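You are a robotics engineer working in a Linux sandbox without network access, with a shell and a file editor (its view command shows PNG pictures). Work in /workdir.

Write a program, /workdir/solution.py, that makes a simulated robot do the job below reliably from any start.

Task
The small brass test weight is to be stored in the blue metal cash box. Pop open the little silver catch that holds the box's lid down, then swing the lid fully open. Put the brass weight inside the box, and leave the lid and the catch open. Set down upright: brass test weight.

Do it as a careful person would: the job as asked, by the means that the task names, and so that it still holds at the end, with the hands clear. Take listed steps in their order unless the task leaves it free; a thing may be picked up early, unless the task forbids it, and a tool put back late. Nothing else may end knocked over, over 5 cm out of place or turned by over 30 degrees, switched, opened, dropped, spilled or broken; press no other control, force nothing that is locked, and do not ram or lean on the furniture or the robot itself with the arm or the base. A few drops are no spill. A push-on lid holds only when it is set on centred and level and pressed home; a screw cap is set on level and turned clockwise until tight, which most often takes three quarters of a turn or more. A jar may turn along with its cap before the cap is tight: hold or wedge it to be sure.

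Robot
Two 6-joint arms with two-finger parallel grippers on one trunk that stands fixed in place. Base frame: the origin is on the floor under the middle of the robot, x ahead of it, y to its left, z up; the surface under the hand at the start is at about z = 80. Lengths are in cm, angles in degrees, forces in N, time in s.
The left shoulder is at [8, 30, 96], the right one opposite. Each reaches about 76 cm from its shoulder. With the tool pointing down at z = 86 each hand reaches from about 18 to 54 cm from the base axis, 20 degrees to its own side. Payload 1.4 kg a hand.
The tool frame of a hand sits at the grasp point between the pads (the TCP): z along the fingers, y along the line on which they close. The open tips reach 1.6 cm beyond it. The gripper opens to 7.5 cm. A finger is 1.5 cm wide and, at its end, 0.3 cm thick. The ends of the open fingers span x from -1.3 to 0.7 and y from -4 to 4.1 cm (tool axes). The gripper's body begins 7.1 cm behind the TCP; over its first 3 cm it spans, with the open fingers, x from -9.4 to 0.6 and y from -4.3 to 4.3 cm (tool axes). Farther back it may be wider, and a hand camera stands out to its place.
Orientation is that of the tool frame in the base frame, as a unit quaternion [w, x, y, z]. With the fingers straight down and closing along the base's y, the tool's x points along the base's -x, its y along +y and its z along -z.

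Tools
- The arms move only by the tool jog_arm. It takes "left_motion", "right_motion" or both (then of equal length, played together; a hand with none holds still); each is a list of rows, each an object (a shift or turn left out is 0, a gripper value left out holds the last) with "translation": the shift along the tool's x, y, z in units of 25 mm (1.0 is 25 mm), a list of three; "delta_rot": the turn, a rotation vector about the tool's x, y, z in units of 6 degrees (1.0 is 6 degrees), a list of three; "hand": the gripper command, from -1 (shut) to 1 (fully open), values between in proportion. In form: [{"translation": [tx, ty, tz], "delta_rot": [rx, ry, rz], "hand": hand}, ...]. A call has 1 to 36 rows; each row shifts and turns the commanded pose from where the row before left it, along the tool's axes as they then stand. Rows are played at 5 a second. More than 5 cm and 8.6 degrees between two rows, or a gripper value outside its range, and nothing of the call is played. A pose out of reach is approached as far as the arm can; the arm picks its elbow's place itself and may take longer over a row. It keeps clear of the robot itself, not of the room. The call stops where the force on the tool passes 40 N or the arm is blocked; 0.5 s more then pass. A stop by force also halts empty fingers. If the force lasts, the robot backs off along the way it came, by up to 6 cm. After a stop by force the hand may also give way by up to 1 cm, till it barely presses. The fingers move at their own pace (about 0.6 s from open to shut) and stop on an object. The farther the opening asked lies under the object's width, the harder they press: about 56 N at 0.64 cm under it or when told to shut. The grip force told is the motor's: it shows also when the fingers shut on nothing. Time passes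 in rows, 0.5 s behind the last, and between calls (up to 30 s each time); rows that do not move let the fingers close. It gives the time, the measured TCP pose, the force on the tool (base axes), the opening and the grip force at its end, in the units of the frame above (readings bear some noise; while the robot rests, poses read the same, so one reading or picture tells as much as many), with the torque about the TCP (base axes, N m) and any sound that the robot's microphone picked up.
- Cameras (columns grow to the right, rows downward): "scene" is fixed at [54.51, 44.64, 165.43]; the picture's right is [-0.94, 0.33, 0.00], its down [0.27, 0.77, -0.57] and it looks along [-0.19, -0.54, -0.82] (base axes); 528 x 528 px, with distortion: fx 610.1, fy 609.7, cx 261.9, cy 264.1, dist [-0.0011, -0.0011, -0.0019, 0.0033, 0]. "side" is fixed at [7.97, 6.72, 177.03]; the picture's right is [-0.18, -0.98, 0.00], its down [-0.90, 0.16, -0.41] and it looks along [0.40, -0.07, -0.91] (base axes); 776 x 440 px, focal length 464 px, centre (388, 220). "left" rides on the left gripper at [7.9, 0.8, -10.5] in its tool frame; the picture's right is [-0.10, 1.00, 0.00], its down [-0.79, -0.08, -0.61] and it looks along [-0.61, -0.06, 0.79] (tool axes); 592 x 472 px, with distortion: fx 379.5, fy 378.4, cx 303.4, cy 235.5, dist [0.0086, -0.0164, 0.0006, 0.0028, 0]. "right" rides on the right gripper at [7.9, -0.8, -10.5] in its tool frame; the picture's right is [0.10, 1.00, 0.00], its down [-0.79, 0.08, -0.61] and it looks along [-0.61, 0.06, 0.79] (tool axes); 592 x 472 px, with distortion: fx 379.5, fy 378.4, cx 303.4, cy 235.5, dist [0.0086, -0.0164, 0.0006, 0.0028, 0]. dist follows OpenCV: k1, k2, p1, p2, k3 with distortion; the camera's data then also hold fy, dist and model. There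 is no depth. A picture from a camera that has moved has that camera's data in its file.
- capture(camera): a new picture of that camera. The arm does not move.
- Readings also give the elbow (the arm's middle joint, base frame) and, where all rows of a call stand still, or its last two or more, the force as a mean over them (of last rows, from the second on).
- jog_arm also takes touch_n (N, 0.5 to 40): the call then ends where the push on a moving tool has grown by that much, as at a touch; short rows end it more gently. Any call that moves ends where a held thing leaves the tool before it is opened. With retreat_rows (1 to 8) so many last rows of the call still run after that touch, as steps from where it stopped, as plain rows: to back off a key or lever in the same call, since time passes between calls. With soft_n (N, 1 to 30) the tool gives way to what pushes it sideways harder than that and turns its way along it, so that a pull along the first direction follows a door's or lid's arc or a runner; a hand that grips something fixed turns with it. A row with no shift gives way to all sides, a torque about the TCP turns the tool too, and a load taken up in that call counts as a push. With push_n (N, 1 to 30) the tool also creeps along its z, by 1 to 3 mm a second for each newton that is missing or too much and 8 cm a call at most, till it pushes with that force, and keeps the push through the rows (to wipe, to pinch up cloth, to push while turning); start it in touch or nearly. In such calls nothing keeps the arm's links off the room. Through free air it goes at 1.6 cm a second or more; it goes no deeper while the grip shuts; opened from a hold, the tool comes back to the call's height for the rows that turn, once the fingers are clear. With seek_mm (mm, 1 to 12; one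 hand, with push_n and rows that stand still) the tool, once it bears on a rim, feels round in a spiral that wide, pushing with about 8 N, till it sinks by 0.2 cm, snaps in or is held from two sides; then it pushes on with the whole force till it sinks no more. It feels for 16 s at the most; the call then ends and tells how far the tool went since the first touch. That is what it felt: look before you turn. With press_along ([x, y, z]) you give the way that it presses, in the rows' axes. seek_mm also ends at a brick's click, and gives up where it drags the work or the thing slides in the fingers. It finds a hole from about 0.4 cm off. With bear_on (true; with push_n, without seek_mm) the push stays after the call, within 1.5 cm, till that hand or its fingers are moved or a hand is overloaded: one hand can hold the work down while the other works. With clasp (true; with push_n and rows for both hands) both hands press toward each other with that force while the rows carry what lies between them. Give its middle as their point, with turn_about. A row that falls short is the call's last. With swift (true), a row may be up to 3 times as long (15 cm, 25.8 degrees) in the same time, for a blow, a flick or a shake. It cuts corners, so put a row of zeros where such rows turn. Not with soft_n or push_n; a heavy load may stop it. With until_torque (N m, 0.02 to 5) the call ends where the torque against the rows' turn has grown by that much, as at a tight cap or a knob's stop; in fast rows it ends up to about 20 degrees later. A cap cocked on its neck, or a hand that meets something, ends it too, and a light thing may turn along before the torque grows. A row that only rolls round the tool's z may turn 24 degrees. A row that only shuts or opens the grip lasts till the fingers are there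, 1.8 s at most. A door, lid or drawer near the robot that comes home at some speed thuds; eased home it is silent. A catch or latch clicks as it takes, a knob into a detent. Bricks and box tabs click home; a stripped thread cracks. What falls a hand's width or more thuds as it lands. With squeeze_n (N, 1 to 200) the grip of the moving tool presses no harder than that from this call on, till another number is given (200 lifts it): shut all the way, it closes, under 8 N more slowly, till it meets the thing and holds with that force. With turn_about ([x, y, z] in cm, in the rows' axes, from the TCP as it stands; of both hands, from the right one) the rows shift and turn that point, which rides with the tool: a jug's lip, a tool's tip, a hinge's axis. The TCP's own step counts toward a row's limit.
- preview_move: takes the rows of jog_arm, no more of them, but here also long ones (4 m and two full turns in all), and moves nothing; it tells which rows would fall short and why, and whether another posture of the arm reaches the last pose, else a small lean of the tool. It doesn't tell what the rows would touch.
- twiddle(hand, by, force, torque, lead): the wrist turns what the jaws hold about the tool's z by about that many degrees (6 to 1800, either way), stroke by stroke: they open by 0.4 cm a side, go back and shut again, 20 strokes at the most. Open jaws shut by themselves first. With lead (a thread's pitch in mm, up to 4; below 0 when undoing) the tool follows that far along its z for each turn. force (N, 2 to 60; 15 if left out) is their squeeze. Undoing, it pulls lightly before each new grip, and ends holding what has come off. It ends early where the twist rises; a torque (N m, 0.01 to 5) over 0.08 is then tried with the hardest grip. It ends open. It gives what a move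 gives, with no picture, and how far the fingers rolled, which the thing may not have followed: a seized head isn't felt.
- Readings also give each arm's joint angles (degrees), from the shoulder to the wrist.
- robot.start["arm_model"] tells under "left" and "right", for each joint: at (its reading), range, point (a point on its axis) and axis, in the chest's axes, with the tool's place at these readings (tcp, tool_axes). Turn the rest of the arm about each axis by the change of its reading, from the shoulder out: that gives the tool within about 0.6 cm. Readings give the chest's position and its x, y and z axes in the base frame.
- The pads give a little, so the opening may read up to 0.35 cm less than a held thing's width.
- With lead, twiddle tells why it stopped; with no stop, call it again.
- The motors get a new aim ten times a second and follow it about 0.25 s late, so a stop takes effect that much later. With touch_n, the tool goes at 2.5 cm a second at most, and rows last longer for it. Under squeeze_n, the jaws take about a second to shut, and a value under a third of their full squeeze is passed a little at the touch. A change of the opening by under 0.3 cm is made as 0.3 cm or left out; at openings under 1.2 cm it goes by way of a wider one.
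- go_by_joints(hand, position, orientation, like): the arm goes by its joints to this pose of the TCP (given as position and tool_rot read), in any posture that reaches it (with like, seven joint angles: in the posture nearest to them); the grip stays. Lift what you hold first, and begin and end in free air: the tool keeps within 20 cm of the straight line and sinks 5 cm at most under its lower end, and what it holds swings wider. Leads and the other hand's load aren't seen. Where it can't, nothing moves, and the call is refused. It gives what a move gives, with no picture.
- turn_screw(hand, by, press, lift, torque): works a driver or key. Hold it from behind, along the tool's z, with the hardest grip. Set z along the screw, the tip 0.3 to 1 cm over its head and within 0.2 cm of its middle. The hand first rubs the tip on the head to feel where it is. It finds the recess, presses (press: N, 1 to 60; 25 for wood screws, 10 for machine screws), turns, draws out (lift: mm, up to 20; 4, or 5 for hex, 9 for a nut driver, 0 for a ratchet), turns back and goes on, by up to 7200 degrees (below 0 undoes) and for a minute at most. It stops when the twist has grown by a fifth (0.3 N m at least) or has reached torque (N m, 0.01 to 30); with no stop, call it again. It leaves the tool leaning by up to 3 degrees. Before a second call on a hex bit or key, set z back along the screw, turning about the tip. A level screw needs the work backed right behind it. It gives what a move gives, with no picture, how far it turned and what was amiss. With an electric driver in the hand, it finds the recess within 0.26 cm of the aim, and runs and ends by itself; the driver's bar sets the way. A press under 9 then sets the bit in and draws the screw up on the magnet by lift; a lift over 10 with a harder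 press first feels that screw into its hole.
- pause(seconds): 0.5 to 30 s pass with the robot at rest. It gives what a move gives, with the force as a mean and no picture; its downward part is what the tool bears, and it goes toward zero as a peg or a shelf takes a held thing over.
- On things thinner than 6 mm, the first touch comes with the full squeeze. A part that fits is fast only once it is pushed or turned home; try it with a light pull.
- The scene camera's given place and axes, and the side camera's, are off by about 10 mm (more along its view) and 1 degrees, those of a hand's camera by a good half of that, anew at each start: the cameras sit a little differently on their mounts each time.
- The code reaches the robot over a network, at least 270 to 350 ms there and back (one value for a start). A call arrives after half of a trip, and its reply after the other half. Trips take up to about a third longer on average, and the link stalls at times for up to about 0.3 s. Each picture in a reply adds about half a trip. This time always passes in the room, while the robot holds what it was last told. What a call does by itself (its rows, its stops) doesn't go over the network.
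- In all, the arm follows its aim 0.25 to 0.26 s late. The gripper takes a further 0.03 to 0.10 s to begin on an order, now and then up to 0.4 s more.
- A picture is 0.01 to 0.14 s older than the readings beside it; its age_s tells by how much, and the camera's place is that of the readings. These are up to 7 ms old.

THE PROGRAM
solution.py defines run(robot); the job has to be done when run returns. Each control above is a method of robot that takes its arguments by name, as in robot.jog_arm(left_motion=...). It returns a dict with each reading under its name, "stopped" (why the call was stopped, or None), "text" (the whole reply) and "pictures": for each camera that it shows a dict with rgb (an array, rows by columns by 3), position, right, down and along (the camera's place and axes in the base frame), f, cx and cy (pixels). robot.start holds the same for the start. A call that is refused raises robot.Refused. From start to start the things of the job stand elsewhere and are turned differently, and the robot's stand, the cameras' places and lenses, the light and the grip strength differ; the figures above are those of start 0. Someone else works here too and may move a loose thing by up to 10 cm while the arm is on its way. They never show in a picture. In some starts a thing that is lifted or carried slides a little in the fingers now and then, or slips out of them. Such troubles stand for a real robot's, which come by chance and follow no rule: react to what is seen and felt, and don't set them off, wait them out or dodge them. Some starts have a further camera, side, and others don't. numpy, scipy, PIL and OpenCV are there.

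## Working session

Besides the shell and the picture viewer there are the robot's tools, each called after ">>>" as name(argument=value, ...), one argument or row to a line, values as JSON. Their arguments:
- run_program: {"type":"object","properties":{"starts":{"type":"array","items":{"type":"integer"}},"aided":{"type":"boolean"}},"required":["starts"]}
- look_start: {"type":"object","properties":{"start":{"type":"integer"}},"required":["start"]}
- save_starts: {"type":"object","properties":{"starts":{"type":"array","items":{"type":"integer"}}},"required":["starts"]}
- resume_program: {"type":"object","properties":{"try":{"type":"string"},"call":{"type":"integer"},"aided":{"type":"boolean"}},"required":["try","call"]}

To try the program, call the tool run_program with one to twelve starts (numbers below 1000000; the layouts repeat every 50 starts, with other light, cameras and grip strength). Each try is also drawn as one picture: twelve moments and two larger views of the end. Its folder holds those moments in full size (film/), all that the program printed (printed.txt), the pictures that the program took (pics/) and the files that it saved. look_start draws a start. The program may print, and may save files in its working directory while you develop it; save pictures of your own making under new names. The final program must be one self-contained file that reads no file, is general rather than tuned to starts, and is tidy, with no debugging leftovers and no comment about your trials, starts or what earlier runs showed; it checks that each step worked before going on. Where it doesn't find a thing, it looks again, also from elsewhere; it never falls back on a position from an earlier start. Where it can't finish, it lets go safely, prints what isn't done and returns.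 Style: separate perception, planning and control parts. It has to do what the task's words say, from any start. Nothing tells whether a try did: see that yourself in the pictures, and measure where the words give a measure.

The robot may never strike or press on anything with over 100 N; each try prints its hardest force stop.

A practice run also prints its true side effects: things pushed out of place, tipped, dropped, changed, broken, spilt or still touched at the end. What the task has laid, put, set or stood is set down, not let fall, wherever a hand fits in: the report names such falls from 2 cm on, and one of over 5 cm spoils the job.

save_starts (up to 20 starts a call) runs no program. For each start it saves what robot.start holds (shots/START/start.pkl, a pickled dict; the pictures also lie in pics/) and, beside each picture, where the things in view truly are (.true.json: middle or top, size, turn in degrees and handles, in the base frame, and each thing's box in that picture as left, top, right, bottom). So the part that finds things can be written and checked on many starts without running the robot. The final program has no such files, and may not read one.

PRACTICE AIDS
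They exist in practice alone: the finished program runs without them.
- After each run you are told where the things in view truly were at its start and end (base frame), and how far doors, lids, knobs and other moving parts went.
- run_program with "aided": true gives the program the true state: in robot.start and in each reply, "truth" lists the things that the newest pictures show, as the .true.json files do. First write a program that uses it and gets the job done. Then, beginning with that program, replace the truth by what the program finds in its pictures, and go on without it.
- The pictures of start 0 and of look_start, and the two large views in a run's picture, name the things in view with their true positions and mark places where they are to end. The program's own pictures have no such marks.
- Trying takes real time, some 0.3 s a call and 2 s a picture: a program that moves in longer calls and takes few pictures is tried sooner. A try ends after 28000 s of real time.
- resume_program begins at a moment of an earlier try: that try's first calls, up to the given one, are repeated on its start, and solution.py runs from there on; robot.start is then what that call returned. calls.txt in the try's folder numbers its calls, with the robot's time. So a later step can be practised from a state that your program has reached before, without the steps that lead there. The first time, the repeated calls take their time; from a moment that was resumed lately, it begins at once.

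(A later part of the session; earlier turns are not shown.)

```bash
cd /workdir && cat src/a_geometry.py
```

```text
"""Opens the cash box's catch and lid and stands the brass test weight inside it.

The file has four parts: geometry (frames and shapes), perception, planning and control.
Lengths are in cm and angles in degrees. The box frame has its origin under the middle of the
box, x to the right of someone who faces the catch, y toward the hinge and z up.
"""
import copy
import itertools
import math

import cv2
import numpy as np
from scipy.ndimage import map_coordinates
from scipy.spatial.distance import cdist
from scipy.spatial.transform import Rotation

# ======================================================================================
# Geometry
# ======================================================================================

SIDES = ("left", "right")
X, Y, Z = np.eye(3)


def unit(v):
    v = np.asarray(v, float)
    return v / np.maximum(np.linalg.norm(v, axis=-1, keepdims=True), 1e-12)


def norm(v):
    return np.linalg.norm(v, axis=-1)


def rotation(vector):
    """Rotation matrices for rotation vectors in degrees."""
    vector = np.asarray(vector, float)
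    matrices = Rotation.from_rotvec(np.radians(vector.reshape(-1, 3))).as_matrix()
    return matrices.reshape(vector.shape[:-1] + (3, 3))


def rotation_vector(matrix):
    vectors = np.degrees(Rotation.from_matrix(matrix.reshape(-1, 3, 3)).as_rotvec())
    return vectors.reshape(matrix.shape[:-2] + (3,))


def turn(axis, degrees):
    return rotation(np.asarray(degrees, float)[..., None] * axis)


def pose(R=np.eye(3), p=(0.0, 0.0, 0.0)):
    R, p = np.asarray(R, float), np.asarray(p, float)
    T = np.zeros(np.broadcast_shapes(R.shape[:-2], p.shape[:-1]) + (4, 4))
    T[..., :3, :3], T[..., :3, 3], T[..., 3, 3] = R, p, 1.0
    return T


def rotate(R, v):
    return (R @ np.asarray(v, float)[..., None])[..., 0]


def inverse(T):
    R = np.swapaxes(T[..., :3, :3], -1, -2)
    return pose(R, -rotate(R, T[..., :3, 3]))


def apply(T, points):
    """Points (..., n, 3) moved by the poses T (..., 4, 4)."""
    return np.asarray(points, float) @ np.swapaxes(T[..., :3, :3], -1, -2) + T[..., None, :3, 3]


def at(T, point):
    """One point moved by the poses T."""
    return rotate(T[..., :3, :3], point) + T[..., :3, 3]


def shifted(T, shift):
    return pose(T[..., :3, :3], T[..., :3, 3] + shift)


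def holding(R, local, point):
    """The pose with rotation R that has its own point `local` at `point`."""
    return pose(R, np.asarray(point, float) - rotate(R, local))


def turn_about(point, axis, degrees):
    return holding(turn(axis, degrees), point, point)


def nudge(T, change, centre):
    """T shifted by change[:3] and turned by change[3:] about a point, all in its outer frame."""
    change = np.asarray(change, float)
    return holding(rotation(change[..., 3:]), centre, centre + change[..., :3]) @ T


def blend(A, B, share):
    """Poses on the straight way from A to B."""
    share = np.asarray(share, float)[..., None]
    spin = rotation_vector(A[:3, :3].T @ B[:3, :3])
    return pose(A[:3, :3] @ rotation(share * spin), A[:3, 3] + share * (B[:3, 3] - A[:3, 3]))


def line(A, B, step=1.0, angle=4.0):
    """Poses from A (left out) to B, at most `step` and `angle` apart."""
    spin = norm(rotation_vector(A[:3, :3].T @ B[:3, :3]))
    count = max(1, math.ceil(max(norm(B[:3, 3] - A[:3, 3]) / step, spin / angle)))
    return blend(A, B, np.arange(1, count + 1) / count)


def through(poses, step=0.5):
    """Closely spaced poses on straight ways through some poses."""
    return np.concatenate([[poses[0]]] + [line(A, B, step) for A, B in zip(poses, poses[1:])])


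def heading(T):
    return math.degrees(math.atan2(T[1, 0], T[0, 0]))


def wrap(degrees):
    return (degrees + 180.0) % 360.0 - 180.0


def grid(*axes):
    return np.stack(np.meshgrid(*axes, indexing="ij"), -1).reshape(-1, len(axes)).astype(float)


def scatter(count, *ranges):
    low, high = np.array(ranges, float).T
    return np.random.default_rng(count).uniform(low, high, (count, len(ranges)))


def evolve(judge, seeds, spread, rounds=6, size=240):
    """Improves the best of the seeds by random changes. Returns the best numbers and their score."""
    random = np.random.default_rng(0)
    crowd, scores = seeds, judge(seeds)
    for number in range(rounds):
        best = np.argsort(-scores)[:max(3, size // (6 + 4 * number))]
        changes = random.normal(size=(size, crowd.shape[1])) * spread * 0.15 ** (number / rounds)
        children = crowd[random.choice(best, size)] + changes * (random.random(changes.shape) < 0.6)
        crowd, scores = np.r_[crowd[best], children], np.r_[scores[best], judge(children)]
    return crowd[scores.argmax()], scores.max()


class Block:
    """A cuboid between two corners of a frame."""

    def __init__(self, low, high, frame=np.eye(4)):
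        self.low, self.high, self.frame = np.array(low, float), np.array(high, float), frame
        self.middle, self.half = (self.low + self.high) / 2, (self.high - self.low) / 2

    def moved(self, T):
        return Block(self.low, self.high, T @ self.frame)

    def grown(self, margin):
        return Block(self.low - margin, self.high + margin, self.frame)

    def corners(self):
        return apply(self.frame, grid(*zip(self.low, self.high)))

    def distance(self, points):
        """Signed distance of points (..., 3) from the surface."""
        back = inverse(self.frame)
        local = back[:3, :3] @ points.reshape(-1, 3).T + (back[:3, 3] - self.middle)[:, None]
        beyond = np.abs(local) - self.half[:, None]
        outside = np.sqrt((np.maximum(beyond, 0.0) ** 2).sum(0))
        return (outside + np.minimum(beyond.max(0), 0.0)).reshape(points.shape[:-1])

    def hides(self, eye, points, slack=0.15):
        """Whether the block lies between the eye and the points."""
        back = inverse(self.frame)
        origin = at(back, eye)
        ray = apply(back, points) - origin
        ray = np.where(np.abs(ray) < 1e-9, 1e-9, ray)
        a, b = (self.low - origin) / ray, (self.high - origin) / ray
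        enter, leave = np.minimum(a, b).max(-1), np.maximum(a, b).min(-1)
        return (enter < leave) & (leave > 0) & (enter < 1 - slack / norm(ray))


# ---- The cash box and the weight ----

BODY = Block((-12, -8, 0), (12, 8, 7.5))
LID = Block((-12, -8, 7.52), (12, 8, 8.15))
SHUT_BOX = Block((-12, -8, 0), (12, 8, 8.15))
TAB = Block((4.05, -7.35, 8.15), (9.0, -6.7, 10.0))
PIN = Block((-0.28, -9.27, 7.55), (0.28, -8.0, 8.02))
HOOK_ARM = Block((-1.2, -8.9, 4.0), (-0.55, -8.35, 8.2))
HOOK_BAR = Block((-1.2, -8.9, 8.2), (0.7, -8.35, 8.85))
HUB = Block((-0.75, -8.87, 4.05), (0.75, -8.1, 5.5))
WING = Block((-0.37, -10.48, 3.45), (0.37, -8.87, 6.15))
CATCH = (HOOK_ARM, HOOK_BAR, HUB, WING)
CATCH_PIVOT = np.array([0.0, -8.5, 4.8])
HINGE = np.array([0.0, 8.0, 7.8])
CATCH_OPEN, LID_OPEN = 80.0, 105.0
WALL, FLOOR = 0.4, 0.3
WALLS = (Block((-12, -8, 0), (12, WALL - 8, 7.5)), Block((-12, 8 - WALL, 0), (12, 8, 7.5)),
         Block((-12, -8, 0), (WALL - 12, 8, 7.5)), Block((12 - WALL, -8, 0), (12, 8, 7.5)))
INSIDE = Block((WALL - 12, WALL - 8, FLOOR), (12 - WALL, 8 - WALL, 7.5))
WEIGHT = Block((-1.95, -1.95, 0), (1.95, 1.95, 6.1))
WEIGHT_RADIUS, WEIGHT_CORE = 1.95, np.array([0.0, 0.0, 2.6])
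# The weight's body, neck and knob, each as rings of a radius at a height.
WEIGHT_RINGS = (((1.95, 0.05), (1.95, 4.0), (0.7, 4.7)), ((0.65, 4.7), (0.65, 5.4)), ((0.7, 5.2), (1.2, 5.6), (1.15, 6.1)))


def lid_frame(degrees):
    return turn_about(HINGE, -X, degrees)


def catch_frame(degrees):
    return turn_about(CATCH_PIVOT, -Y, degrees)


def standing(place):
    """Poses of the weight that stands upright at places on a surface."""
    return pose(p=place)


def lying(place, direction):
    """Poses of the weight that lies at places on a surface, with its knob toward a direction."""
    return holding(turn(Z, direction) @ turn(Y, 90.0), WEIGHT_CORE, np.asarray(place, float) + WEIGHT_RADIUS * Z)


def rest_change(before, after):
    """The shift, and for a lying weight the turn on its surface, that takes it from one pose at rest to another."""
    headings = [math.degrees(math.atan2(T[1, 2], T[0, 2])) for T in (before, after)]
    spin = headings[1] - headings[0] if max(before[2, 2], after[2, 2]) < 0.5 else 0.0
    return holding(turn(Z, spin), at(before, WEIGHT_CORE), at(after, WEIGHT_CORE))


def is_like(weight, other, distance):
    """Whether two poses of the weight have about the same axis, and are within a distance."""
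    return weight[:3, 2] @ other[:3, 2] > 0.9 and norm(at(weight - other, WEIGHT_CORE)) < distance


def is_in_box(weight, box):
    return BODY.distance(at(inverse(box) @ weight, WEIGHT_CORE)) < 0


# ---- The robot ----

TIP = np.array([0.1, 0.0, 1.55])
FULL_WIDTH = 7.5
# Sections through a finger: z, then the x of its slanted side, then its thickness.
FINGER = np.array([(1.55, -0.45, 0.28), (0.2, -1.75, 0.52), (-1.1, -2.95, 0.78), (-3.0, -4.7, 1.55),
                   (-4.95, -6.7, 2.35), (-6.0, -9.2, 2.4), (-7.1, -9.2, 2.4)])
FINGER_BACK = 0.7


def chain(a, b, radius, spacing=None):
    """Spheres (x, y, z, r) along a line."""
    a, b = np.array(a, float), np.array(b, float)
    count = math.ceil(norm(b - a) / (spacing or 0.8 * radius)) + 1
    return np.c_[np.linspace(a, b, count), np.full(count, radius)]


def finger_points(width):
    """Points (x, y, z, 0) on the surface of both fingers, dense near the tips."""
    points = []
    for z in (1.55, 1.1, 0.6, 0.1, -0.5, -1.1, -2.0, -3.0, -4.0, -4.95, -6.0, -7.1):
        slant, thick = (np.interp(-z, -FINGER[:, 0], FINGER[:, k]) for k in (1, 2))
        count = min(5, 2 + int((FINGER_BACK - slant) / 0.9))
        for x in np.linspace(slant, FINGER_BACK, count):
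            for y in (width / 2 + thick,) + ((width / 2,) if width > 1.0 else ()):
                points += [(x, y, z, 0.0), (x, -y, z, 0.0)]
    return np.array(points)


def fingertip_skin(spacing=0.33, length=4.4):
    """Points all over the ends of the shut fingers, with a small allowance."""
    points = []
    for z in np.arange(TIP[2], TIP[2] - length, -spacing):
        slant, thick = (np.interp(-z, -FINGER[:, 0], FINGER[:, k]) + more for k, more in ((1, -0.2), (2, 0.08)))
        xs = np.linspace(slant, FINGER_BACK, min(8, 2 + round((FINGER_BACK - slant) / spacing / 1.5)))
        ys = np.linspace(-thick, thick, 2 + round(1.5 * thick / spacing))[1:-1]
        points += [(x, y, z) for x in xs for y in (-thick, thick)] + [(x, y, z) for x in xs[[0, -1]] for y in ys]
    return np.array(points)


SKIN = fingertip_skin()
HAND_SPHERES = np.concatenate(
    [chain((x, -4.0, -8.3), (x, 4.0, -8.3), 1.4, 2.0) for x in (-0.7, -3.2, -5.7, -8.1)]
    + [chain((-4.4, 0, -11), (-4.4, 0, -14), 3.1), chain((-8.2, 0, -11), (-8.2, 0, -11), 1.9),
       chain((-1.5, 0, -12.7), (8.0, 0, -11.5), 1.0, 1.3), chain((8.7, 0, -11.6), (8.7, 0, -11.6), 2.2)])
WRIST_SPHERES = np.concatenate([chain((-6.3, 0, 7.4), (0.3, 0, 7.4), 3.6), chain((-4.8, 0, 4), (-4.8, 0, 4), 2.6),
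                                chain((0, -1, 0), (0, 1, 0), 3.4), chain((0, 0, 3), (0, 0, 3), 3.0)])
FOREARM_SPHERES = np.concatenate([chain((-5.8, 0, 6), (-5.8, 0, 24.5), 3.5), chain((0, -1.6, 0), (0, 1.6, 0), 3.6),
                                  chain((-6, -1.6, 5), (-6, 1.6, 5), 4.0)])
UPPER_ARM_SPHERES = chain((0, 0, 12), (0, 0, 24), 3.6)
MOVING_JOINTS = [0, 1, 3, 4, 5, 6]


class Arm:
    """Kinematics and shape of one arm, in the base frame. Joint vectors hold the readings of the six moving joints."""

    def __init__(self, start, side):
        model = start["arm_model"][side]
        chest = pose(np.array(start["chest axes"], float).T, start["chest position"])
        axes = np.array(model["axis"], float)[MOVING_JOINTS] @ chest[:3, :3].T
        points = apply(chest, np.array(model["point"], float)[MOVING_JOINTS])
        tcp = at(chest, model["tcp"])
        for j in range(5, -1, -1):
            back = turn_about(points[j], unit(axes[j]), -model["at"][MOVING_JOINTS[j]])
            axes[j + 1:] = axes[j + 1:] @ back[:3, :3].T
            points[j + 1:] = apply(back, points[j + 1:])
            tcp = at(back, tcp)
        self.side = side
        self.limits = np.array(model["range"], float)[MOVING_JOINTS]
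        self.sign = np.sign(axes[0, 2])
        self.base = np.array([points[0, 0], points[0, 1], points[1, 2]])
        self.shoulder = points[1, 0] - points[0, 0]
        self.upper = points[2, 2] - points[1, 2]
        self.fore = (points[3] - points[2]) * (1, 0, 1)
        self.straight = -math.degrees(math.atan2(self.fore[0], self.fore[2]))
        self.wrist = points[4, 2] - points[3, 2]
        self.reach = np.array([tcp[0] - points[5, 0], 0.0, abs(tcp[1] - points[4, 1])])
        self.offsets, self.seat = np.zeros(6), np.eye(4)

    def corrected(self, errors):
        """The same arm with six joint offsets, and a shift and a turn of the whole arm."""
        arm = copy.copy(self)
        arm.offsets, arm.seat = errors[:6], nudge(np.eye(4), errors[6:], self.base)
        return arm

    def frames(self, q):
        """Frames of the upper arm, forearm, wrist and tool."""
        q = np.moveaxis(q + self.offsets, -1, 0)
        upper = self.seat @ pose(turn(Z, self.sign * q[0]), self.base) @ pose(turn(Y, q[1]), self.shoulder * X)
        fore = upper @ pose(turn(Y, q[2]), self.upper * Z)
        wrist = fore @ pose(turn(Y, q[3]), self.fore)
        R = turn(X, self.sign * (q[4] - 90.0)) @ turn(Z, self.sign * q[5])
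        return upper, fore, wrist, wrist @ pose(R, self.wrist * Z + rotate(R, self.reach))

    def tool(self, q):
        return self.frames(q)[3]

    def solve(self, T):
        """Joints for tool poses, and the room left to the nearest limit (below 0: out of reach)."""
        T = inverse(self.seat) @ T
        centre = at(T, -self.reach) - self.base
        yaw = np.degrees(np.arctan2(centre[..., 1], centre[..., 0]))
        R = turn(Z, -yaw) @ T[..., :3, :3]
        pitch = np.degrees(np.arctan2(R[..., 0, 2], R[..., 2, 2]))
        pitch = (pitch + 60.0) % 360.0 - 60.0
        lean = -np.degrees(np.arcsin(np.clip(R[..., 1, 2], -1, 1)))
        rest = turn(X, -lean) @ turn(Y, -pitch) @ R
        roll = np.degrees(np.arctan2(rest[..., 1, 0], rest[..., 0, 0]))
        out = norm(centre[..., :2]) - self.shoulder - self.wrist * np.sin(np.radians(pitch))
        up = centre[..., 2] - self.wrist * np.cos(np.radians(pitch))
        fore, span = norm(self.fore), np.hypot(out, up)
        cosine = (span ** 2 - self.upper ** 2 - fore ** 2) / (2 * self.upper * fore)
        bend = np.arccos(np.clip(cosine, -1, 1))
        shoulder = np.degrees(np.arctan2(out, up) - np.arctan2(fore * np.sin(bend), self.upper + fore * np.cos(bend)))
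        elbow = np.degrees(bend) + self.straight
        q = np.stack([self.sign * yaw, shoulder, elbow, pitch - shoulder - elbow,
                      90.0 + self.sign * lean, self.sign * roll], -1) - self.offsets
        room = np.minimum(q - self.limits[:, 0], self.limits[:, 1] - q).min(-1)
        return q, np.minimum(room, 8.0 * (self.upper + fore - span))

    def spheres(self, q, width):
        """Centres (..., n, 3) and radii (n) that cover the arm; the fingers' points come first."""
        upper, fore, wrist, tool = self.frames(q)
        parts = ((tool, finger_points(width)), (tool, HAND_SPHERES), (wrist, WRIST_SPHERES),
                 (fore, FOREARM_SPHERES), (upper, UPPER_ARM_SPHERES))
        return (np.concatenate([apply(T, s[:, :3]) for T, s in parts], -2),
                np.concatenate([s[:, 3] for _, s in parts]))
```

```bash
cd /workdir && cat src/b_perception.py | sed -n 1,340p
```

```text
# ======================================================================================
# Perception
# ======================================================================================

TABLE = 80.0
# One finger's outline as its hand camera sees it, from the pad's plane: back edge, then slanted edge.
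FINGER_OUTLINE = (np.array([(0.65, 2.38, -6.68), (0.68, 2.34, -4.94), (0.67, 0.75, -1.11), (0.70, 0.26, 1.55)]),
                  np.array([(0.68, 0.0, 1.55), (-0.40, 0.0, 1.55), (-1.70, 0.02, 0.21), (-5.76, 0.31, -4.19)]))


def camera_pose(picture):
    axes = np.stack([picture["right"], picture["down"], picture["along"]], 1)
    return pose(Rotation.from_matrix(axes).as_matrix(), picture["position"])


class View:
    """A picture with its camera, and the joints of the arm that carries it.

    Points are given in the camera's frame unless a pose comes with them.
    """

    def __init__(self, picture, name, joints=None):
        self.name, self.joints, self.rgb, self.frame = name, joints, np.asarray(picture["rgb"]), camera_pose(picture)
        self.focal = np.array([picture["f"], picture.get("fy", picture["f"])], float)
        self.centre = np.array([picture["cx"], picture["cy"]], float)
        self.distortion = np.array(picture.get("dist", np.zeros(5)), float)
        self.size = np.array(self.rgb.shape[1::-1])
        self.colour = np.log(cv2.GaussianBlur(self.rgb.astype(np.float32), (0, 0), 0.8) + 16.0)
        self.blue = self.colour[..., 2] - 0.7 * self.colour[..., 0] - 0.3 * self.colour[..., 1]
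        self.free = np.ones(self.rgb.shape[:2], np.uint8)

    def project(self, points, T=None):
        points = points if T is None else apply(T, points)
        depth = points[..., 2:]
        x, y = np.moveaxis(np.clip(points[..., :2] / np.maximum(depth, 0.5), -20, 20), -1, 0)
        k1, k2, p1, p2, k3 = self.distortion
        r = np.minimum(x * x + y * y, 1.5)
        gain = 1 + r * (k1 + r * (k2 + r * k3))
        near = r < 1.5
        bent = np.stack([x * gain + near * (2 * p1 * x * y + p2 * (r + 2 * x * x)),
                         y * gain + near * (p1 * (r + 2 * y * y) + 2 * p2 * x * y)], -1)
        return bent * self.focal + self.centre

    def rays(self, pixels):
        """Directions in the camera's frame."""
        matrix = np.array([[self.focal[0], 0, self.centre[0]], [0, self.focal[1], self.centre[1]], [0, 0, 1]])
        flat = cv2.undistortPoints(np.asarray(pixels, float).reshape(-1, 1, 2), matrix, self.distortion)[:, 0]
        return unit(np.c_[flat, np.ones(len(flat))]).reshape(np.shape(pixels)[:-1] + (3,))

    def nearest(self, image, pixels):
        index = np.clip(np.rint(pixels), 0, self.size - 1).astype(np.intp)
        return image[index[..., 1], index[..., 0]]

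    def shows(self, pixels):
        inside = ((pixels > 2) & (pixels < self.size - 3)).all(-1)
        return inside & (self.nearest(self.free, pixels) > 0)

    def smooth(self, pixels):
        where = [pixels[..., 1], pixels[..., 0]]
        return np.stack([map_coordinates(self.colour[..., c], where, order=1, mode="nearest") for c in range(3)], -1)

    def fill(self, image, points, value):
        """Paints the convex outline of some points."""
        hull = cv2.convexHull(np.rint(self.project(points) * 16).astype(np.int32))
        cv2.fillConvexPoly(image, hull, value, shift=4)

    def cover_spheres(self, centres, radii):
        for centre, radius in zip(centres, radii):
            if centre[2] > radius + 1.0:
                pixel = self.project(centre)
                cv2.circle(self.free, tuple(int(v) for v in pixel), int(radius * self.focal[0] / centre[2]) + 1, 0, -1)

    def cover_brass(self):
        self.free &= 1 - cv2.dilate(cv2.morphologyEx((brass_map(self) > 0.5).astype(np.uint8), cv2.MORPH_OPEN,
                                                     np.ones((5, 5), np.uint8)), np.ones((11, 11), np.uint8))

    def cover_hand(self, mount, width):
        """Masks the gripper that carries this camera."""
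        back = inverse(mount)
        for sign in (-1, 1):
            sections = [[(x, sign * (width / 2 + y), z) for x in (slant, FINGER_BACK) for y in (-0.1, thick)]
                        for z, slant, thick in FINGER]
            for near, far in zip(sections, sections[1:]):
                self.fill(self.free, apply(back, near + far), 0)
        self.fill(self.free, apply(back, grid((-9.4, 0.9), (-max(4.4, width / 2 + 2.4), max(4.4, width / 2 + 2.4)),
                                              (-10.0, -6.8))), 0)
        self.free = cv2.erode(self.free, np.ones((9, 9), np.uint8))


class Outline:
    """Sample points on the edges of a model, each with its edge's direction and a step into the part."""

    def __init__(self, points, along, inward, rim):
        self.points, self.along, self.inward, self.rim = points, along, inward, rim

    def __len__(self):
        return len(self.points)

    def pick(self, chosen):
        return Outline(self.points[chosen], self.along[chosen], self.inward[chosen], self.rim[chosen])

    def plus(self, other):
        return Outline(np.r_[self.points, other.points], np.r_[self.along, other.along],
                       np.r_[self.inward, other.inward], np.r_[self.rim, other.rim])

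    def in_picture(self, view, T):
        """Pixels of the points, and unit normals that point out of the part."""
        pixels = view.project(self.points, T)
        along = unit(view.project(self.points + 0.05 * self.along, T) - pixels)
        normals = along[..., ::-1] * (-1, 1)
        inward = view.project(self.points + 0.05 * self.inward, T) - pixels
        return pixels, np.where((normals * inward).sum(-1, keepdims=True) > 0, -normals, normals)


def block_outline(blocks, eye, spacing, hiders=()):
    """The edges of blocks that an eye sees; `rim` marks those with nothing of the blocks behind them."""
    found = [np.zeros((0, 10))]
    for block in blocks:
        local, R = at(inverse(block.frame), eye) - block.middle, block.frame[:3, :3]
        for a, sb, sc in itertools.product(range(3), (-1, 1), (-1, 1)):
            b, c = (a + 1) % 3, (a + 2) % 3
            facing = int(local[b] * sb > block.half[b]) + int(local[c] * sc > block.half[c])
            count = round(2 * block.half[a] / spacing)
            if facing and count:
                points = np.zeros((count, 3))
                points[:, a] = ((np.arange(count) + 0.5) / count * 2 - 1) * block.half[a]
                points[:, b], points[:, c] = sb * block.half[b], sc * block.half[c]
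                inward = -sb * R[:, b] - sc * R[:, c]
                found.append(np.c_[apply(block.frame, points + block.middle), np.tile(R[:, a], (count, 1)),
                                   np.tile(inward, (count, 1)), np.full(count, facing == 1)])
    table = np.concatenate(found)
    outline = Outline(table[:, :3], table[:, 3:6], table[:, 6:9], table[:, 9] > 0)
    hidden = np.zeros(len(outline), bool)
    beyond = eye + 3.0 * (outline.points - 0.1 * outline.inward - eye)
    for block in tuple(blocks) + tuple(hiders):
        hidden |= block.grown(-0.03).hides(eye, outline.points)
    for block in blocks:
        outline.rim &= ~block.hides(eye, beyond)
    return outline.pick(~hidden)


def find_edges(view, pixels, normals, reach):
    """The strongest colour step within `reach` pixels along each normal: its offset and its size."""
    steps = np.arange(-reach - 1.0, reach + 1.01, 0.5)
    profile = view.smooth(pixels[:, None] + steps[:, None] * normals[:, None])
    size = norm(profile[:, 4:] - profile[:, :-4])
    best = np.clip((size * (1 - 0.35 * (steps[2:-2] / reach) ** 2)).argmax(1), 1, size.shape[1] - 2)
    before, peak, after = (size[np.arange(len(best)), best + k] for k in (-1, 0, 1))
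    fraction = np.clip((before - after) / np.minimum(before + after - 2 * peak, -1e-6) / 2, -1, 1)
    return steps[2:-2][best] + 0.5 * fraction, np.where(peak >= np.maximum(before, after) * 0.9, peak, 0.0)


def align(view, outline, place, x, spread, reaches=(5, 3, 2, 2)):
    """Fits the numbers x, of which `place` makes the outline's pose, to the picture's edges.

    The prior of x is 0 with the given spread. Returns x, its covariance, and how surely each
    point of the outline lies on an edge.
    """
    x = np.array(x, float)
    for reach in reaches:
        pixels, normals = outline.in_picture(view, place(x))
        offsets, sizes = find_edges(view, pixels, normals, reach)
        trust = view.shows(pixels) * np.clip((sizes - 0.04) / 0.12, 0, 1)
        targets = pixels + offsets[:, None] * normals
        for _ in range(3):
            tried = view.project(outline.points, place(x + np.r_[[np.zeros(len(x))], 1e-3 * np.eye(len(x))]))
            errors = ((tried - targets) * normals).sum(-1)
            slopes = (errors[1:] - errors[0]) / 1e-3
            weights = trust / (1 + (errors[0] / (0.35 * reach)) ** 2) / 10.0
            information = (slopes * weights) @ slopes.T + np.diag(1.0 / spread ** 2)
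            x -= np.linalg.solve(information, slopes @ (weights * errors[0]) + x / spread ** 2)
    return x, np.linalg.inv(information), trust * (np.abs(errors[0]) < 1.3)


def calibrate_mount(views, mount, width):
    """Where a hand camera truly sits, from the fingers in its pictures. Returns the pose and its support."""
    rows = []
    for sign, (edge, inward) in itertools.product((-1, 1), zip(FINGER_OUTLINE, (-Y, Y))):
        for a, b in zip(edge, edge[1:]):
            count = max(4, round(3.5 * norm(b - a)))
            for share in (np.arange(count) + 0.5) / count:
                if (a + share * (b - a))[2] > -5.6:
                    row = np.array([a + share * (b - a) + width / 2 * Y, unit(b - a), inward])
                    rows.append(row * (1, sign, 1))
    points, along, inward = np.moveaxis(np.array(rows), 1, 0)
    outline = Outline(points, along, inward, np.ones(len(points), bool))

    def place(x):
        return inverse(nudge(mount, x, mount[:3, 3]))

    shifts = np.c_[grid(*[np.arange(-2.1, 2.11, 0.15)] * 3), np.zeros((29 ** 3, 3))]
    sparse = outline.pick(slice(None, None, 3))
    best = (mount, 0.0)
    for view in views:
        normals = 4.0 * sparse.in_picture(view, inverse(mount))[1]
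        pixels = view.project(sparse.points, place(shifts))
        light = view.colour[..., 2]
        step = view.nearest(light, pixels + normals) - view.nearest(light, pixels - normals)
        x = shifts[np.clip(step, -0.3, 0.5).sum(-1).argmax()]
        x, _, on_edge = align(view, outline, place, x, np.array([0.6] * 3 + [0.4] * 3), (7, 5, 3, 2, 2))
        if on_edge.mean() > best[1]:
            best = (inverse(place(x)), on_edge.mean())
    return best


def box_blocks(lid):
    """The box's big parts at a lid angle."""
    return (SHUT_BOX,) if lid < 1.0 else (BODY, LID.moved(lid_frame(lid)))


def solid_parts(lid):
    """The parts of the box that hide things."""
    return box_blocks(lid) if lid < 1.0 else WALLS + box_blocks(lid)[1:]


def box_fittings(lid, catch=None):
    """The box's small silver parts; the catch is among them where its angle is known."""
    parts = [block.moved(lid_frame(lid)) for block in (TAB, PIN)]
    return tuple(parts + ([] if catch is None else [block.moved(catch_frame(catch)) for block in CATCH]))


def edge_steps(view, outline, T, gap):
    """For poses T and the outline's points: the colour step across it, the gain in blue, and whether it is in view."""
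    pixels, normals = outline.in_picture(view, T)
    inner, outer = pixels - gap * normals, pixels + gap * normals
    step = np.clip(norm(view.nearest(view.colour, inner) - view.nearest(view.colour, outer)) / 0.4, 0, 1)
    bluer = np.clip((view.nearest(view.blue, inner) - view.nearest(view.blue, outer)) / 0.2, -0.5, 1)
    return step, bluer, view.shows(inner) & view.shows(outer)


def box_contrast(view, outline, T, gap):
    """How well the poses T put the box's outline between blue and less blue, and its creases on steps."""
    step, bluer, shown = edge_steps(view, outline, T, gap)
    return np.where(shown, np.where(outline.rim, 0.75 * bluer + 0.25 * step, 0.5 * step), 0.25).mean(-1)


def fitting_contrast(view, outline, T, gap):
    """How well the poses T put the outline of silver parts on colour steps."""
    step, _, shown = edge_steps(view, outline, T, gap)
    return np.where(shown, step, 0.4).sum(-1) / max(len(outline), 12)


def edge_support(view, outline, T, reach=1.5):
    """The share of an outline's points in view that lie on an edge, and how many are in view."""
    pixels, normals = outline.in_picture(view, T)
    shown = view.shows(pixels)
    if not shown.any():
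        return 0.0, 0
    _, sizes = find_edges(view, pixels[shown], normals[shown], reach)
    return float(np.clip((sizes - 0.05) / 0.25, 0, 1).mean()), int(shown.sum())


def lid_agreement(view, relative, lid):
    """Above 0 where the creases inside the box show if its lid is open, and do not show if it is shut."""
    rows = []
    for a, b in itertools.combinations(INSIDE.corners(), 2):
        if (a != b).sum() == 1 and min(a[2], b[2]) == FLOOR:
            rows += [(point, unit(b - a), INSIDE.middle - a) for point in np.linspace(a, b, round(2 * norm(b - a)))]
    creases, eye = Outline(*np.moveaxis(np.array(rows), 1, 0), None), inverse(relative)[:3, 3]
    pixels, normals = creases.in_picture(view, relative)
    opening = Block((-10.8, -6.8, 7.7), (10.8, 6.8, 7.9))
    cover = LID.moved(lid_frame(lid)) if lid > 0 else TAB
    shown = view.shows(pixels) & opening.hides(eye, creases.points) & ~cover.grown(0.5).hides(eye, creases.points)
    if not shown.any():
        return 0.0
    a, b, c, d = (view.smooth(pixels[shown] + step * normals[shown]).mean(-1) for step in (-7.5, -2.5, 2.5, 7.5))
    hollow = np.clip(np.abs(c - b - (d - c + b - a) / 2) / 0.1, 0, 1).mean()
    return (hollow - 0.4) * min(1.0, shown.sum() / 50) * (1 if lid > 0 else -1)


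def distinct(candidates, scores, count, apart):
    """The best candidates that differ by more than `apart` in some number."""
    kept = []
    for index in np.argsort(-scores)[:3000]:
        if all((np.abs(candidates[index] - other) > apart).any() for other in kept):
            kept.append(candidates[index])
            if len(kept) == count:
                break
    return np.array(kept)


class BoxFit:
    """A pose of the box in a camera's frame, and the change of the camera's pose that gives it.

    `quality` rates the pose; `merit` also rates the lid's angle that was assumed.
    """

    def __init__(self, relative, change, covariance, support, contrast, detail):
        self.relative, self.change, self.covariance = relative, change, covariance
        self.support, self.contrast, self.detail = support, contrast, detail
        self.quality = self.merit = support + contrast + detail
        self.surprise = 0.0

    def is_good(self):
        return (self.support > 0.5 and self.contrast > 0.2 and self.detail > 0.35
                and self.quality > 1.4 + 0.1 * max(self.surprise - 3.0, 0.0))


def fit_box(view, camera, covariance, lid, fittings=()):
    """Finds the box in a picture, from a guess of the camera's pose in the box's frame and its covariance."""
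    root, blocks = np.linalg.cholesky(covariance), box_blocks(lid)

    def place(x):
        return inverse(nudge(camera, x @ root.T, BODY.middle))

    def outlines_at(x, spacing):
        eye = inverse(place(x))[:3, 3]
        return block_outline(blocks, eye, spacing, fittings), block_outline(fittings, eye, spacing / 3, blocks)

    random = np.random.default_rng(1)
    big, small = outlines_at(np.zeros(6), 2.4)
    scale = view.focal[0] / max(norm(camera[:3, 3]), 15.0)
    crowd = random.normal(size=(3000, 6)) * 1.4
    for gap, width in ((1.0, 0.35), (0.7, 0.2), (0.45, 0.12), (0.3, 0.07), (0.2, 0.04)):
        poses = place(crowd)
        scores = (box_contrast(view, big, poses, max(2.0, gap * scale)) - 0.003 * (crowd ** 2).sum(-1)
                  + 0.4 * fitting_contrast(view, small, poses, max(1.5, 0.3 * gap * scale)))
        parents = crowd[np.argsort(-scores)[:int(200 * gap)]]
        crowd = parents[random.integers(len(parents), size=1200)] + random.normal(size=(1200, 6)) * width
    fits = []
    for x in np.r_[distinct(parents, -np.arange(len(parents)), 4, 0.25), [np.zeros(6)]]:
        big, small = outlines_at(x, 0.6)
        x, spread, on_edge = align(view, big.plus(small.pick(small.rim)), place, x, np.ones(6), (8, 5, 3, 2, 2))
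        shown = view.shows(view.project(big.points, place(x))).sum()
        detail, count = edge_support(view, small, place(x))
        fits.append(BoxFit(place(x), root @ x, root @ spread @ root.T,
                           on_edge[:len(big)].sum() / max(shown, 0.25 * len(big)), box_contrast(view, big, place(x), 3.0),
                           (detail * count + 0.55 * 20) / (count + 20)))
    fit = max(fits, key=lambda fit: fit.quality)
    fit.merit += lid_agreement(view, fit.relative, lid)
    return fit


def search_box(view, camera, lid):
    """Looks all over the counter for the box. Returns its pose there, and the fit."""
    places = grid(np.arange(20.0, 95.0, 1.5), np.arange(-55.0, 55.0, 1.5), (TABLE,))
    back = inverse(camera)
    core = view.project(places[:, None] + grid((-4, 0, 4), (-4, 0, 4), (6,)), back)
```

```bash
cd /workdir && cat src/b_perception.py | sed -n 340,680p
```

```text
    core = view.project(places[:, None] + grid((-4, 0, 4), (-4, 0, 4), (6,)), back)
    blue = np.where(view.shows(core), view.nearest(view.blue, core), 0.0).mean(-1)
    places = places[np.argsort(-blue)[:500]]
    guesses, scores = [], []
    for yaw in np.arange(0.0, 180.0 if lid < 1.0 else 360.0, 6.0):
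        boxes = pose(turn(Z, yaw), places)
        outline = block_outline(box_blocks(lid), at(inverse(boxes[0]), camera[:3, 3]), 3.0)
        guesses.append(np.c_[places, np.full(len(places), yaw)])
        scores.append(box_contrast(view, outline, back @ boxes, 1.2 * view.focal[0] / norm(camera[:3, 3] - places[0])))
    covariance = np.diag([1.6, 1.6, 1.2, 1.0, 1.0, 5.0]) ** 2
    fits = [fit_box(view, inverse(pose(turn(Z, guess[3]), guess[:3])) @ camera, covariance, lid)
            for guess in distinct(np.concatenate(guesses), np.concatenate(scores), 4, np.array([3, 3, 1, 15]))]
    fit = max(fits, key=lambda fit: fit.quality)
    box = camera @ fit.relative
    return pose(turn(Z, heading(box)), (box[0, 3], box[1, 3], TABLE)), fit


def facing_evidence(view, relative):
    """Above 0 where the tab and the catch show on the side that the pose calls the front."""
    votes = []
    for T in (relative, relative @ pose(turn(Z, 180.0))):
        parts = [edge_support(view, block_outline(blocks, inverse(T)[:3, 3], 0.25, (SHUT_BOX,)), T)
                 for blocks in ((TAB,), (HOOK_BAR, WING))]
        votes.append(sum((share - 0.35) * min(1.0, count / 25) for share, count in parts))
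    return votes[0] - votes[1]


LID_ANGLES = (LID_OPEN, 100.0, 95.0, 89.0, 80.0, 68.0, 55.0, 42.0, 28.0, 14.0, 0.0)
CATCH_ANGLES = np.arange(0.0, CATCH_OPEN + 1, 2.0)


def catch_evidence(view, relative, lid):
    """How well the picture agrees with each of CATCH_ANGLES."""
    eye = inverse(relative)[:3, 3]
    others = box_blocks(lid) + box_fittings(lid)
    known = view.project(block_outline(others, eye, 0.04).points, relative)
    taken = np.ones(view.free.shape, np.uint8)
    taken[tuple(np.clip(np.rint(known), 0, view.size - 1).astype(int).T[::-1])] = 0
    taken = cv2.distanceTransform(taken, cv2.DIST_L2, 3) < 2.5
    shifts = grid(*[np.arange(-3.0, 3.1, 1.0)] * 2)
    evidence = []
    for angle in CATCH_ANGLES:
        outline = block_outline([block.moved(catch_frame(angle)) for block in (HOOK_ARM, HOOK_BAR, WING)], eye, 0.12,
                                others + (HUB.moved(catch_frame(angle)),))
        pixels, normals = outline.in_picture(view, relative)
        counts = view.shows(pixels) & ~view.nearest(taken, pixels)
        pixels = pixels + shifts[:, None]
        across, along = (norm(view.nearest(view.colour, pixels + step) - view.nearest(view.colour, pixels - step))
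                         for step in (1.3 * normals, 1.3 * normals[:, ::-1] * (-1, 1)))
        across = np.clip((across - along) / 0.25, 0, 1)
        scores = ((across - 0.25) * counts * np.where(outline.rim, 1.0, 0.5)).sum(-1) * 0.12
        evidence.append((scores - 0.04 * (shifts ** 2).sum(-1)).max())
    return np.array(evidence) * min(1.0, 0.25 + catch_aspect(eye))


def catch_aspect(eyes):
    """How well eyes in the box's frame can tell the catch's angle: 0 from its edge, 1 from aslant, 2 from its front."""
    front = -unit(eyes - CATCH_PIVOT - 2.0 * Z + 0.5 * Y)[..., 1]
    return np.minimum(np.abs(front) / 0.35, 1.0) + np.clip(front / 0.6, 0.0, 1.0)


def counter_edge(views, cameras, box):
    """How far ahead of the robot the light counter begins against the dark floor; at the latest, it does at the box."""
    ahead, across = box[0, 3] + np.arange(-32.0, -3.0, 0.5), np.arange(-35.0, 45.0)
    points, steps = grid(ahead, across, (TABLE,)).reshape(len(ahead), -1, 3), 0.0
    for view, camera in zip(views, cameras):
        near, far = (view.project(points + shift * X, inverse(camera)) for shift in (-1.5, 1.5))
        step = view.nearest(view.colour[..., 2], far) - view.nearest(view.colour[..., 2], near)
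        steps = steps + (np.clip(step, -0.8, 0.8) * view.shows(near) * view.shows(far)).sum(-1)
    steps = np.convolve(steps, np.ones(5) / 5, "same")
    return ahead[steps.argmax()] if steps.max() > 6.0 else apply(box, BODY.corners())[:, 0].min()


def brass_map(view):
    """From 0 to 1, how much each pixel looks like brass."""
    red, green, blue = np.moveaxis(view.colour, -1, 0)
    yellow = np.clip(((red + green) / 2 - blue - 0.08) / 0.25, 0, 1)
    return yellow * np.clip(np.minimum(0.62 - (red - green), red - green + 0.25) / 0.12, 0, 1) * view.free


class WeightMatcher:
    """Tells how well poses of the weight, near a point in the camera's frame, cover the brass in a picture."""

    PARTS = [np.array([(r * math.cos(a), r * math.sin(a), z) for r, z in rings for a in np.radians(np.arange(0, 360, 20))])
             for rings in WEIGHT_RINGS]
    SIZE, REACH = 96, 6.5

    def __init__(self, view, centre, hiders):
        self.view, self.middle = view, view.project(centre)
        self.step = 2 * self.REACH * view.focal[0] / norm(centre) / (centre[2] / norm(centre)) ** 1.5 / self.SIZE
        offsets = (grid(*[np.arange(self.SIZE)] * 2)[:, ::-1] - self.SIZE / 2) * self.step
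        pixels = self.middle + offsets
        shown = view.shows(pixels)
        brass = view.nearest(brass_map(view), pixels) * shown
        points = view.rays(pixels) * norm(centre)
        for block in hiders:
            shown &= ~block.hides(np.zeros(3), points) | (brass > 0.5)
        self.shown, self.brass = shown.astype(np.float32), (brass * shown).astype(np.float32)

    def cover(self, poses):
        """For each pose, the pixels that the weight covers."""
        masks = np.zeros((len(poses), self.SIZE, self.SIZE), np.uint8)
        for part in self.PARTS:
            corners = ((self.view.project(part, poses) - self.middle) / self.step + self.SIZE / 2) * 16
            for mask, points in zip(masks, np.rint(corners).astype(np.int32)):
                cv2.fillConvexPoly(mask, cv2.convexHull(points), 1, shift=4)
        return masks.reshape(len(poses), -1).astype(np.float32)

    def match(self, poses):
        """1 where the weight covers all the brass and nothing else; what is hidden counts for little."""
        masks = self.cover(poses)
        shown = masks @ self.shown
        return 2 * (masks @ self.brass) / (shown + self.brass.sum() + 0.08 * (masks.sum(-1) - shown) + 1.0)

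    def fit(self, place, spread, loose):
        """The best pose that `place` makes of some numbers, and its match. Numbers cost the less the looser they are."""
        def judge(numbers):
            return self.match(place(numbers)) - 0.01 * ((numbers / loose) ** 2).sum(-1)

        seeds = scatter(300, *[(-2 * width, 2 * width) for width in spread])
        numbers, score = evolve(judge, seeds, 0.4 * np.array(spread), rounds=7, size=90)
        return place(numbers[None])[0], score


def find_weight(view, camera, box, lid, allowed, bias, axis=Z):
    """Looks for the weight at points that a function allows. Returns its pose and match.

    It is taken to stand unless lying matches better by `bias`, or it is seen to lie along its former axis.
    """
    back, best = inverse(camera), (None, 0.0)
    hiders = [block.moved(back @ box) for block in solid_parts(lid)]
    blobs = cv2.morphologyEx((brass_map(view) > 0.5).astype(np.uint8), cv2.MORPH_CLOSE, np.ones((5, 5), np.uint8))
    _, _, sizes, middles = cv2.connectedComponentsWithStats(blobs)
    rays = view.rays(middles) @ camera[:3, :3].T
    ranges = (camera[2, 3] - TABLE - 2.8) / np.maximum(-rays[:, 2], 0.05)
    points = camera[:3, 3] + ranges[:, None] * rays
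    shares = sizes[:, cv2.CC_STAT_AREA] * (ranges / view.focal[0]) ** 2 / 20.0
    likely = np.flatnonzero((shares > 0.15) & (shares < 4.0) & allowed(points))
    for index in sorted(likely, key=lambda index: abs(math.log(shares[index])))[:4]:
        matcher = WeightMatcher(view, at(back, points[index]), hiders)
        inside = BODY.distance(at(inverse(box), points[index])) < 0
        foot = np.array([points[index, 0], points[index, 1], TABLE + FLOOR * inside])
        upright = matcher.fit(lambda x: back @ standing(foot + x), (1.0, 1.0, 0.3), (20, 20, 0.7))
        toppled = matcher.fit(lambda x: back @ lying(foot + x[:, :3], x[:, 3]), (0.6, 0.6, 0.3, 90), (20, 20, 0.7, 1e6))
        as_before = (camera @ toppled[0])[:3, 2] @ axis > 0.9
        relative, score = upright if upright[1] > toppled[1] - (-0.04 if as_before else bias) else toppled
        pixels = view.project(np.concatenate(WeightMatcher.PARTS), relative)
        if score > best[1] and ((pixels > 0) & (pixels < view.size)).all(-1).mean() > 0.6:
            best = (camera @ relative, score)
    return best


def find_load(view, mount, grasp):
    """The pose of the tool in the frame of the weight that it holds, starting from a guess, and the match."""
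    guess, back = inverse(grasp), inverse(mount)
    centre = at(guess, WEIGHT_CORE)
    matcher = WeightMatcher(view, at(back, centre), ())
    relative, score = matcher.fit(lambda x: back @ nudge(guess, np.c_[x[:, :3], 0 * x[:, 3], x[:, 3], 0 * x[:, 3]], centre),
                                  (0.5, 0.1, 0.5, 8.0), (0.7, 0.2, 0.7, 10.0))
    return inverse(mount @ relative), score


class Tracker:
    """A Kalman filter over the box's place, the place where it belongs, and the errors of arms and fixed cameras."""

    ARM_SPREAD = (0.4, 0.8, 0.6, 1.8, 1.0, 2.0, 0.5, 0.4, 0.5, 0.4, 0.6, 0.1)
    ARM_DRIFT = np.array([0.0, 0.0, 0.0, 0.4, 0.3, 0.4, 0.15, 0.15, 0.15, 0.0, 0.0, 0.0])
    CAMERA_SPREAD = (1.0, 1.0, 1.3, 0.8, 0.8, 0.8)
    FIT_ERROR = np.array([0.03, 0.03, 0.03, 0.12, 0.12, 0.12])

    def __init__(self, arms, fixed):
        self.arms, self.fixed, self.mounts, self.last_joints = arms, fixed, {}, {}
        spreads, self.slots = [1.0] * 6, {"box": slice(0, 3), "home": slice(3, 6)}
        for name in list(arms) + list(fixed):
            spread = self.ARM_SPREAD if name in arms else self.CAMERA_SPREAD
            self.slots[name] = slice(len(spreads), len(spreads) + len(spread))
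            spreads += spread
        self.state, self.covariance = np.zeros(len(spreads)), np.diag(spreads) ** 2

    def box(self, state=None, slot="box"):
        x, y, yaw = (self.state if state is None else state)[self.slots[slot]]
        return pose(turn(Z, yaw), (x, y, TABLE))

    def arm(self, side, state=None):
        return self.arms[side].corrected((self.state if state is None else state)[self.slots[side]].copy())

    def camera(self, name, joints=None, state=None):
        if name in self.arms:
            return self.arm(name, state).tool(joints) @ self.mounts[name]
        errors = (self.state if state is None else state)[self.slots[name]]
        return nudge(self.fixed[name], errors, self.fixed[name][:3, 3])

    def loosen(self, name, spread):
        self.covariance[self.slots[name], self.slots[name]] += np.diag(spread) ** 2

    def put_box(self, box, spread=(2.0, 2.0, 3.0)):
        self.state[:3] = box[0, 3], box[1, 3], heading(box)
        self.covariance[:3, :] = self.covariance[:, :3] = 0.0
        self.loosen("box", spread)

    def mark_home(self):
        self.state[3:6] = self.state[:3]
        self.covariance[3:6, :] = self.covariance[:3, :]
        self.covariance[:, 3:6] = self.covariance[:, :3]

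    def move_box(self, move):
        """Takes the box to a pose in its present frame."""
        self.state[:3] += np.r_[self.box()[:2, :3] @ move[:3, 3], heading(move)]

    def observe(self, view, lids, catch=None, doubt=(0.0, 0.0, 0.0)):
        """Fits the box at some lid angles, and takes in the best fit if it is good. Returns it and its lid angle.

        `doubt` tells how far the box may have been moved meanwhile.
        """
        name, joints = view.name, view.joints
        if name in self.arms:
            moved = norm(joints - self.last_joints.get(name, joints))
            self.loosen(name, self.ARM_DRIFT * min(1.0, 0.2 + moved / 60))
            self.last_joints[name] = joints
        covariance = self.covariance.copy()
        covariance[:3, :3] += np.diag(doubt) ** 2
        states = self.state + np.r_[[np.zeros(len(self.state))], 1e-3 * np.eye(len(self.state))]
        cameras = np.array([inverse(self.box(state)) @ self.camera(name, joints, state) for state in states])
        changes = cameras[1:] @ inverse(cameras[0])
        slopes = np.c_[at(changes, BODY.middle) - BODY.middle, rotation_vector(changes[:, :3, :3])].T / 1e-3
        expected = slopes @ covariance @ slopes.T + np.diag(self.FIT_ERROR) ** 2
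        fit, lid = max(((fit_box(view, cameras[0], expected, lid, box_fittings(lid, catch)), lid) for lid in lids),
                       key=lambda pair: pair[0].merit)
        fit.surprise = math.sqrt(fit.change @ np.linalg.solve(expected, fit.change))
        if fit.is_good():
            gain = covariance @ slopes.T @ np.linalg.inv(expected)
            self.state += gain @ fit.change
            self.covariance = covariance - gain @ (expected - fit.covariance) @ gain.T
        return fit, lid


class Scene:
    """What is known of the things, and how pictures correct it.

    `seen_catch` is the catch's angle where it is sure enough to help in fitting the box.
    `touched` tells that the robot has been at the box since it was last seen.
    """

    GOOD_MATCH = 0.62

    def __init__(self, tracker):
        self.tracker, self.edge, self.facing_sure, self.touched = tracker, None, False, False
        self.catch, self.seen_catch, self.lid = 0.0, 0.0, 0.0
        self.weight, self.dropped = None, False

    @property
    def box(self):
        return self.tracker.box()

    @property
    def home(self):
        """The place where the box belongs, in the box's frame."""
        return inverse(self.box) @ self.tracker.box(slot="home")

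    def camera(self, view):
        return self.tracker.camera(view.name, view.joints)

    def is_near_home(self, shift, spin):
        return norm(self.home[:3, 3]) < shift and abs(heading(self.home)) < spin

    def note_seen(self, home):
        """Where someone else has moved the box since `home` held, it belongs at its new place."""
        if not self.touched and norm((self.home - home)[:3, 3]) > 3.5:
            moved = self.box @ home
            self.tracker.state[3:6] = moved[0, 3], moved[1, 3], heading(moved)
        self.touched = False

    def find_box(self, views):
        """Looks for the box anywhere in some pictures. Returns whether it is found."""
        found = []
        for lid in (self.lid, LID_OPEN if self.lid < 50 else 0.0, 70.0, 35.0):
            found += [(view, lid) + search_box(view, self.camera(view), lid) for view in views]
            _, lid, box, fit = max(found, key=lambda entry: entry[3].merit)
            if self.catch < 20 or fit.merit > 2.2:
                break
        if not fit.is_good():
            return False
        if lid < 1:
            votes = [facing_evidence(view, fit.relative) * np.sign(other[:3, 0] @ box[:3, 0])
                     for view, angle, other, fit in found if angle < 1 and fit.is_good() and norm((other - box)[:3, 3]) < 7]
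            facing = box[:3, 0] @ self.box[:3, 0] if self.facing_sure else sum(votes)
            box = box @ pose(turn(Z, 180.0 * (facing < 0)))
        lids, home = LID_ANGLES if self.touched and self.catch >= 20 else (lid,), self.home
        self.tracker.put_box(box)
        self.lid = max((self.tracker.observe(view, lids) for view in views), key=lambda pair: pair[0].merit)[1]
        self.note_seen(home)
        if self.edge is None:
            self.tracker.mark_home()
            self.edge = counter_edge(views, [self.camera(view) for view in views], self.box)
        return True

    def see_box(self, view, lids=None, doubt=(0.05, 0.05, 0.2)):
        """Corrects the box's pose, and the lid's angle among some, from a hand camera's picture. Returns the fit."""
        home = self.home
        view.cover_brass()
        for spread in (doubt, (1.5, 1.5, 4.0), (4.0, 4.0, 8.0)):
            fit, lid = self.tracker.observe(view, lids or (self.lid,), self.seen_catch, spread)
            if fit.is_good():
                self.lid = lid
                self.note_seen(home)
                break
        if not self.facing_sure and self.lid < 1 and fit.support > 0.5:
            self.facing_sure = True
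            if facing_evidence(view, fit.relative) < 0:
                self.tracker.state[[2, 5]] += 180.0
        return fit

    def read_catch(self, view, fit):
        """Weighs a picture against the angle that the catch is expected at."""
        evidence = catch_evidence(view, fit.relative, self.lid)
        self.catch = CATCH_ANGLES[(evidence - np.minimum(((CATCH_ANGLES - self.catch) / 25) ** 2, 1.5)).argmax()]
        self.seen_catch = self.catch if evidence.max() > 4 else None

    def find_weight(self, views):
        """Looks for the weight anywhere on the free part of the counter or in the box. Returns whether its place is known."""
        def allowed(points):
            return (points[:, 0] > self.edge - 4) & (points[:, 0] < self.edge + 38) & (np.abs(points[:, 1]) < 60)

        weight, match = max((find_weight(view, self.camera(view), self.box, self.lid, allowed, 0.05 if self.dropped else 0.2)
                             for view in views), key=lambda pair: pair[1])
        if match > self.GOOD_MATCH:
            self.weight = weight
        return self.weight is not None

    def see_weight(self, view, reach=12.0):
        """The weight's pose near where it was, from a hand camera's picture, or None."""
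        centre = at(self.weight, WEIGHT_CORE)
        weight, match = find_weight(view, self.camera(view), self.box, self.lid, lambda points: norm(points - centre) < reach,
                                    0.05 if self.dropped else 0.1, self.weight[:3, 2])
        return weight if match > self.GOOD_MATCH else None
```

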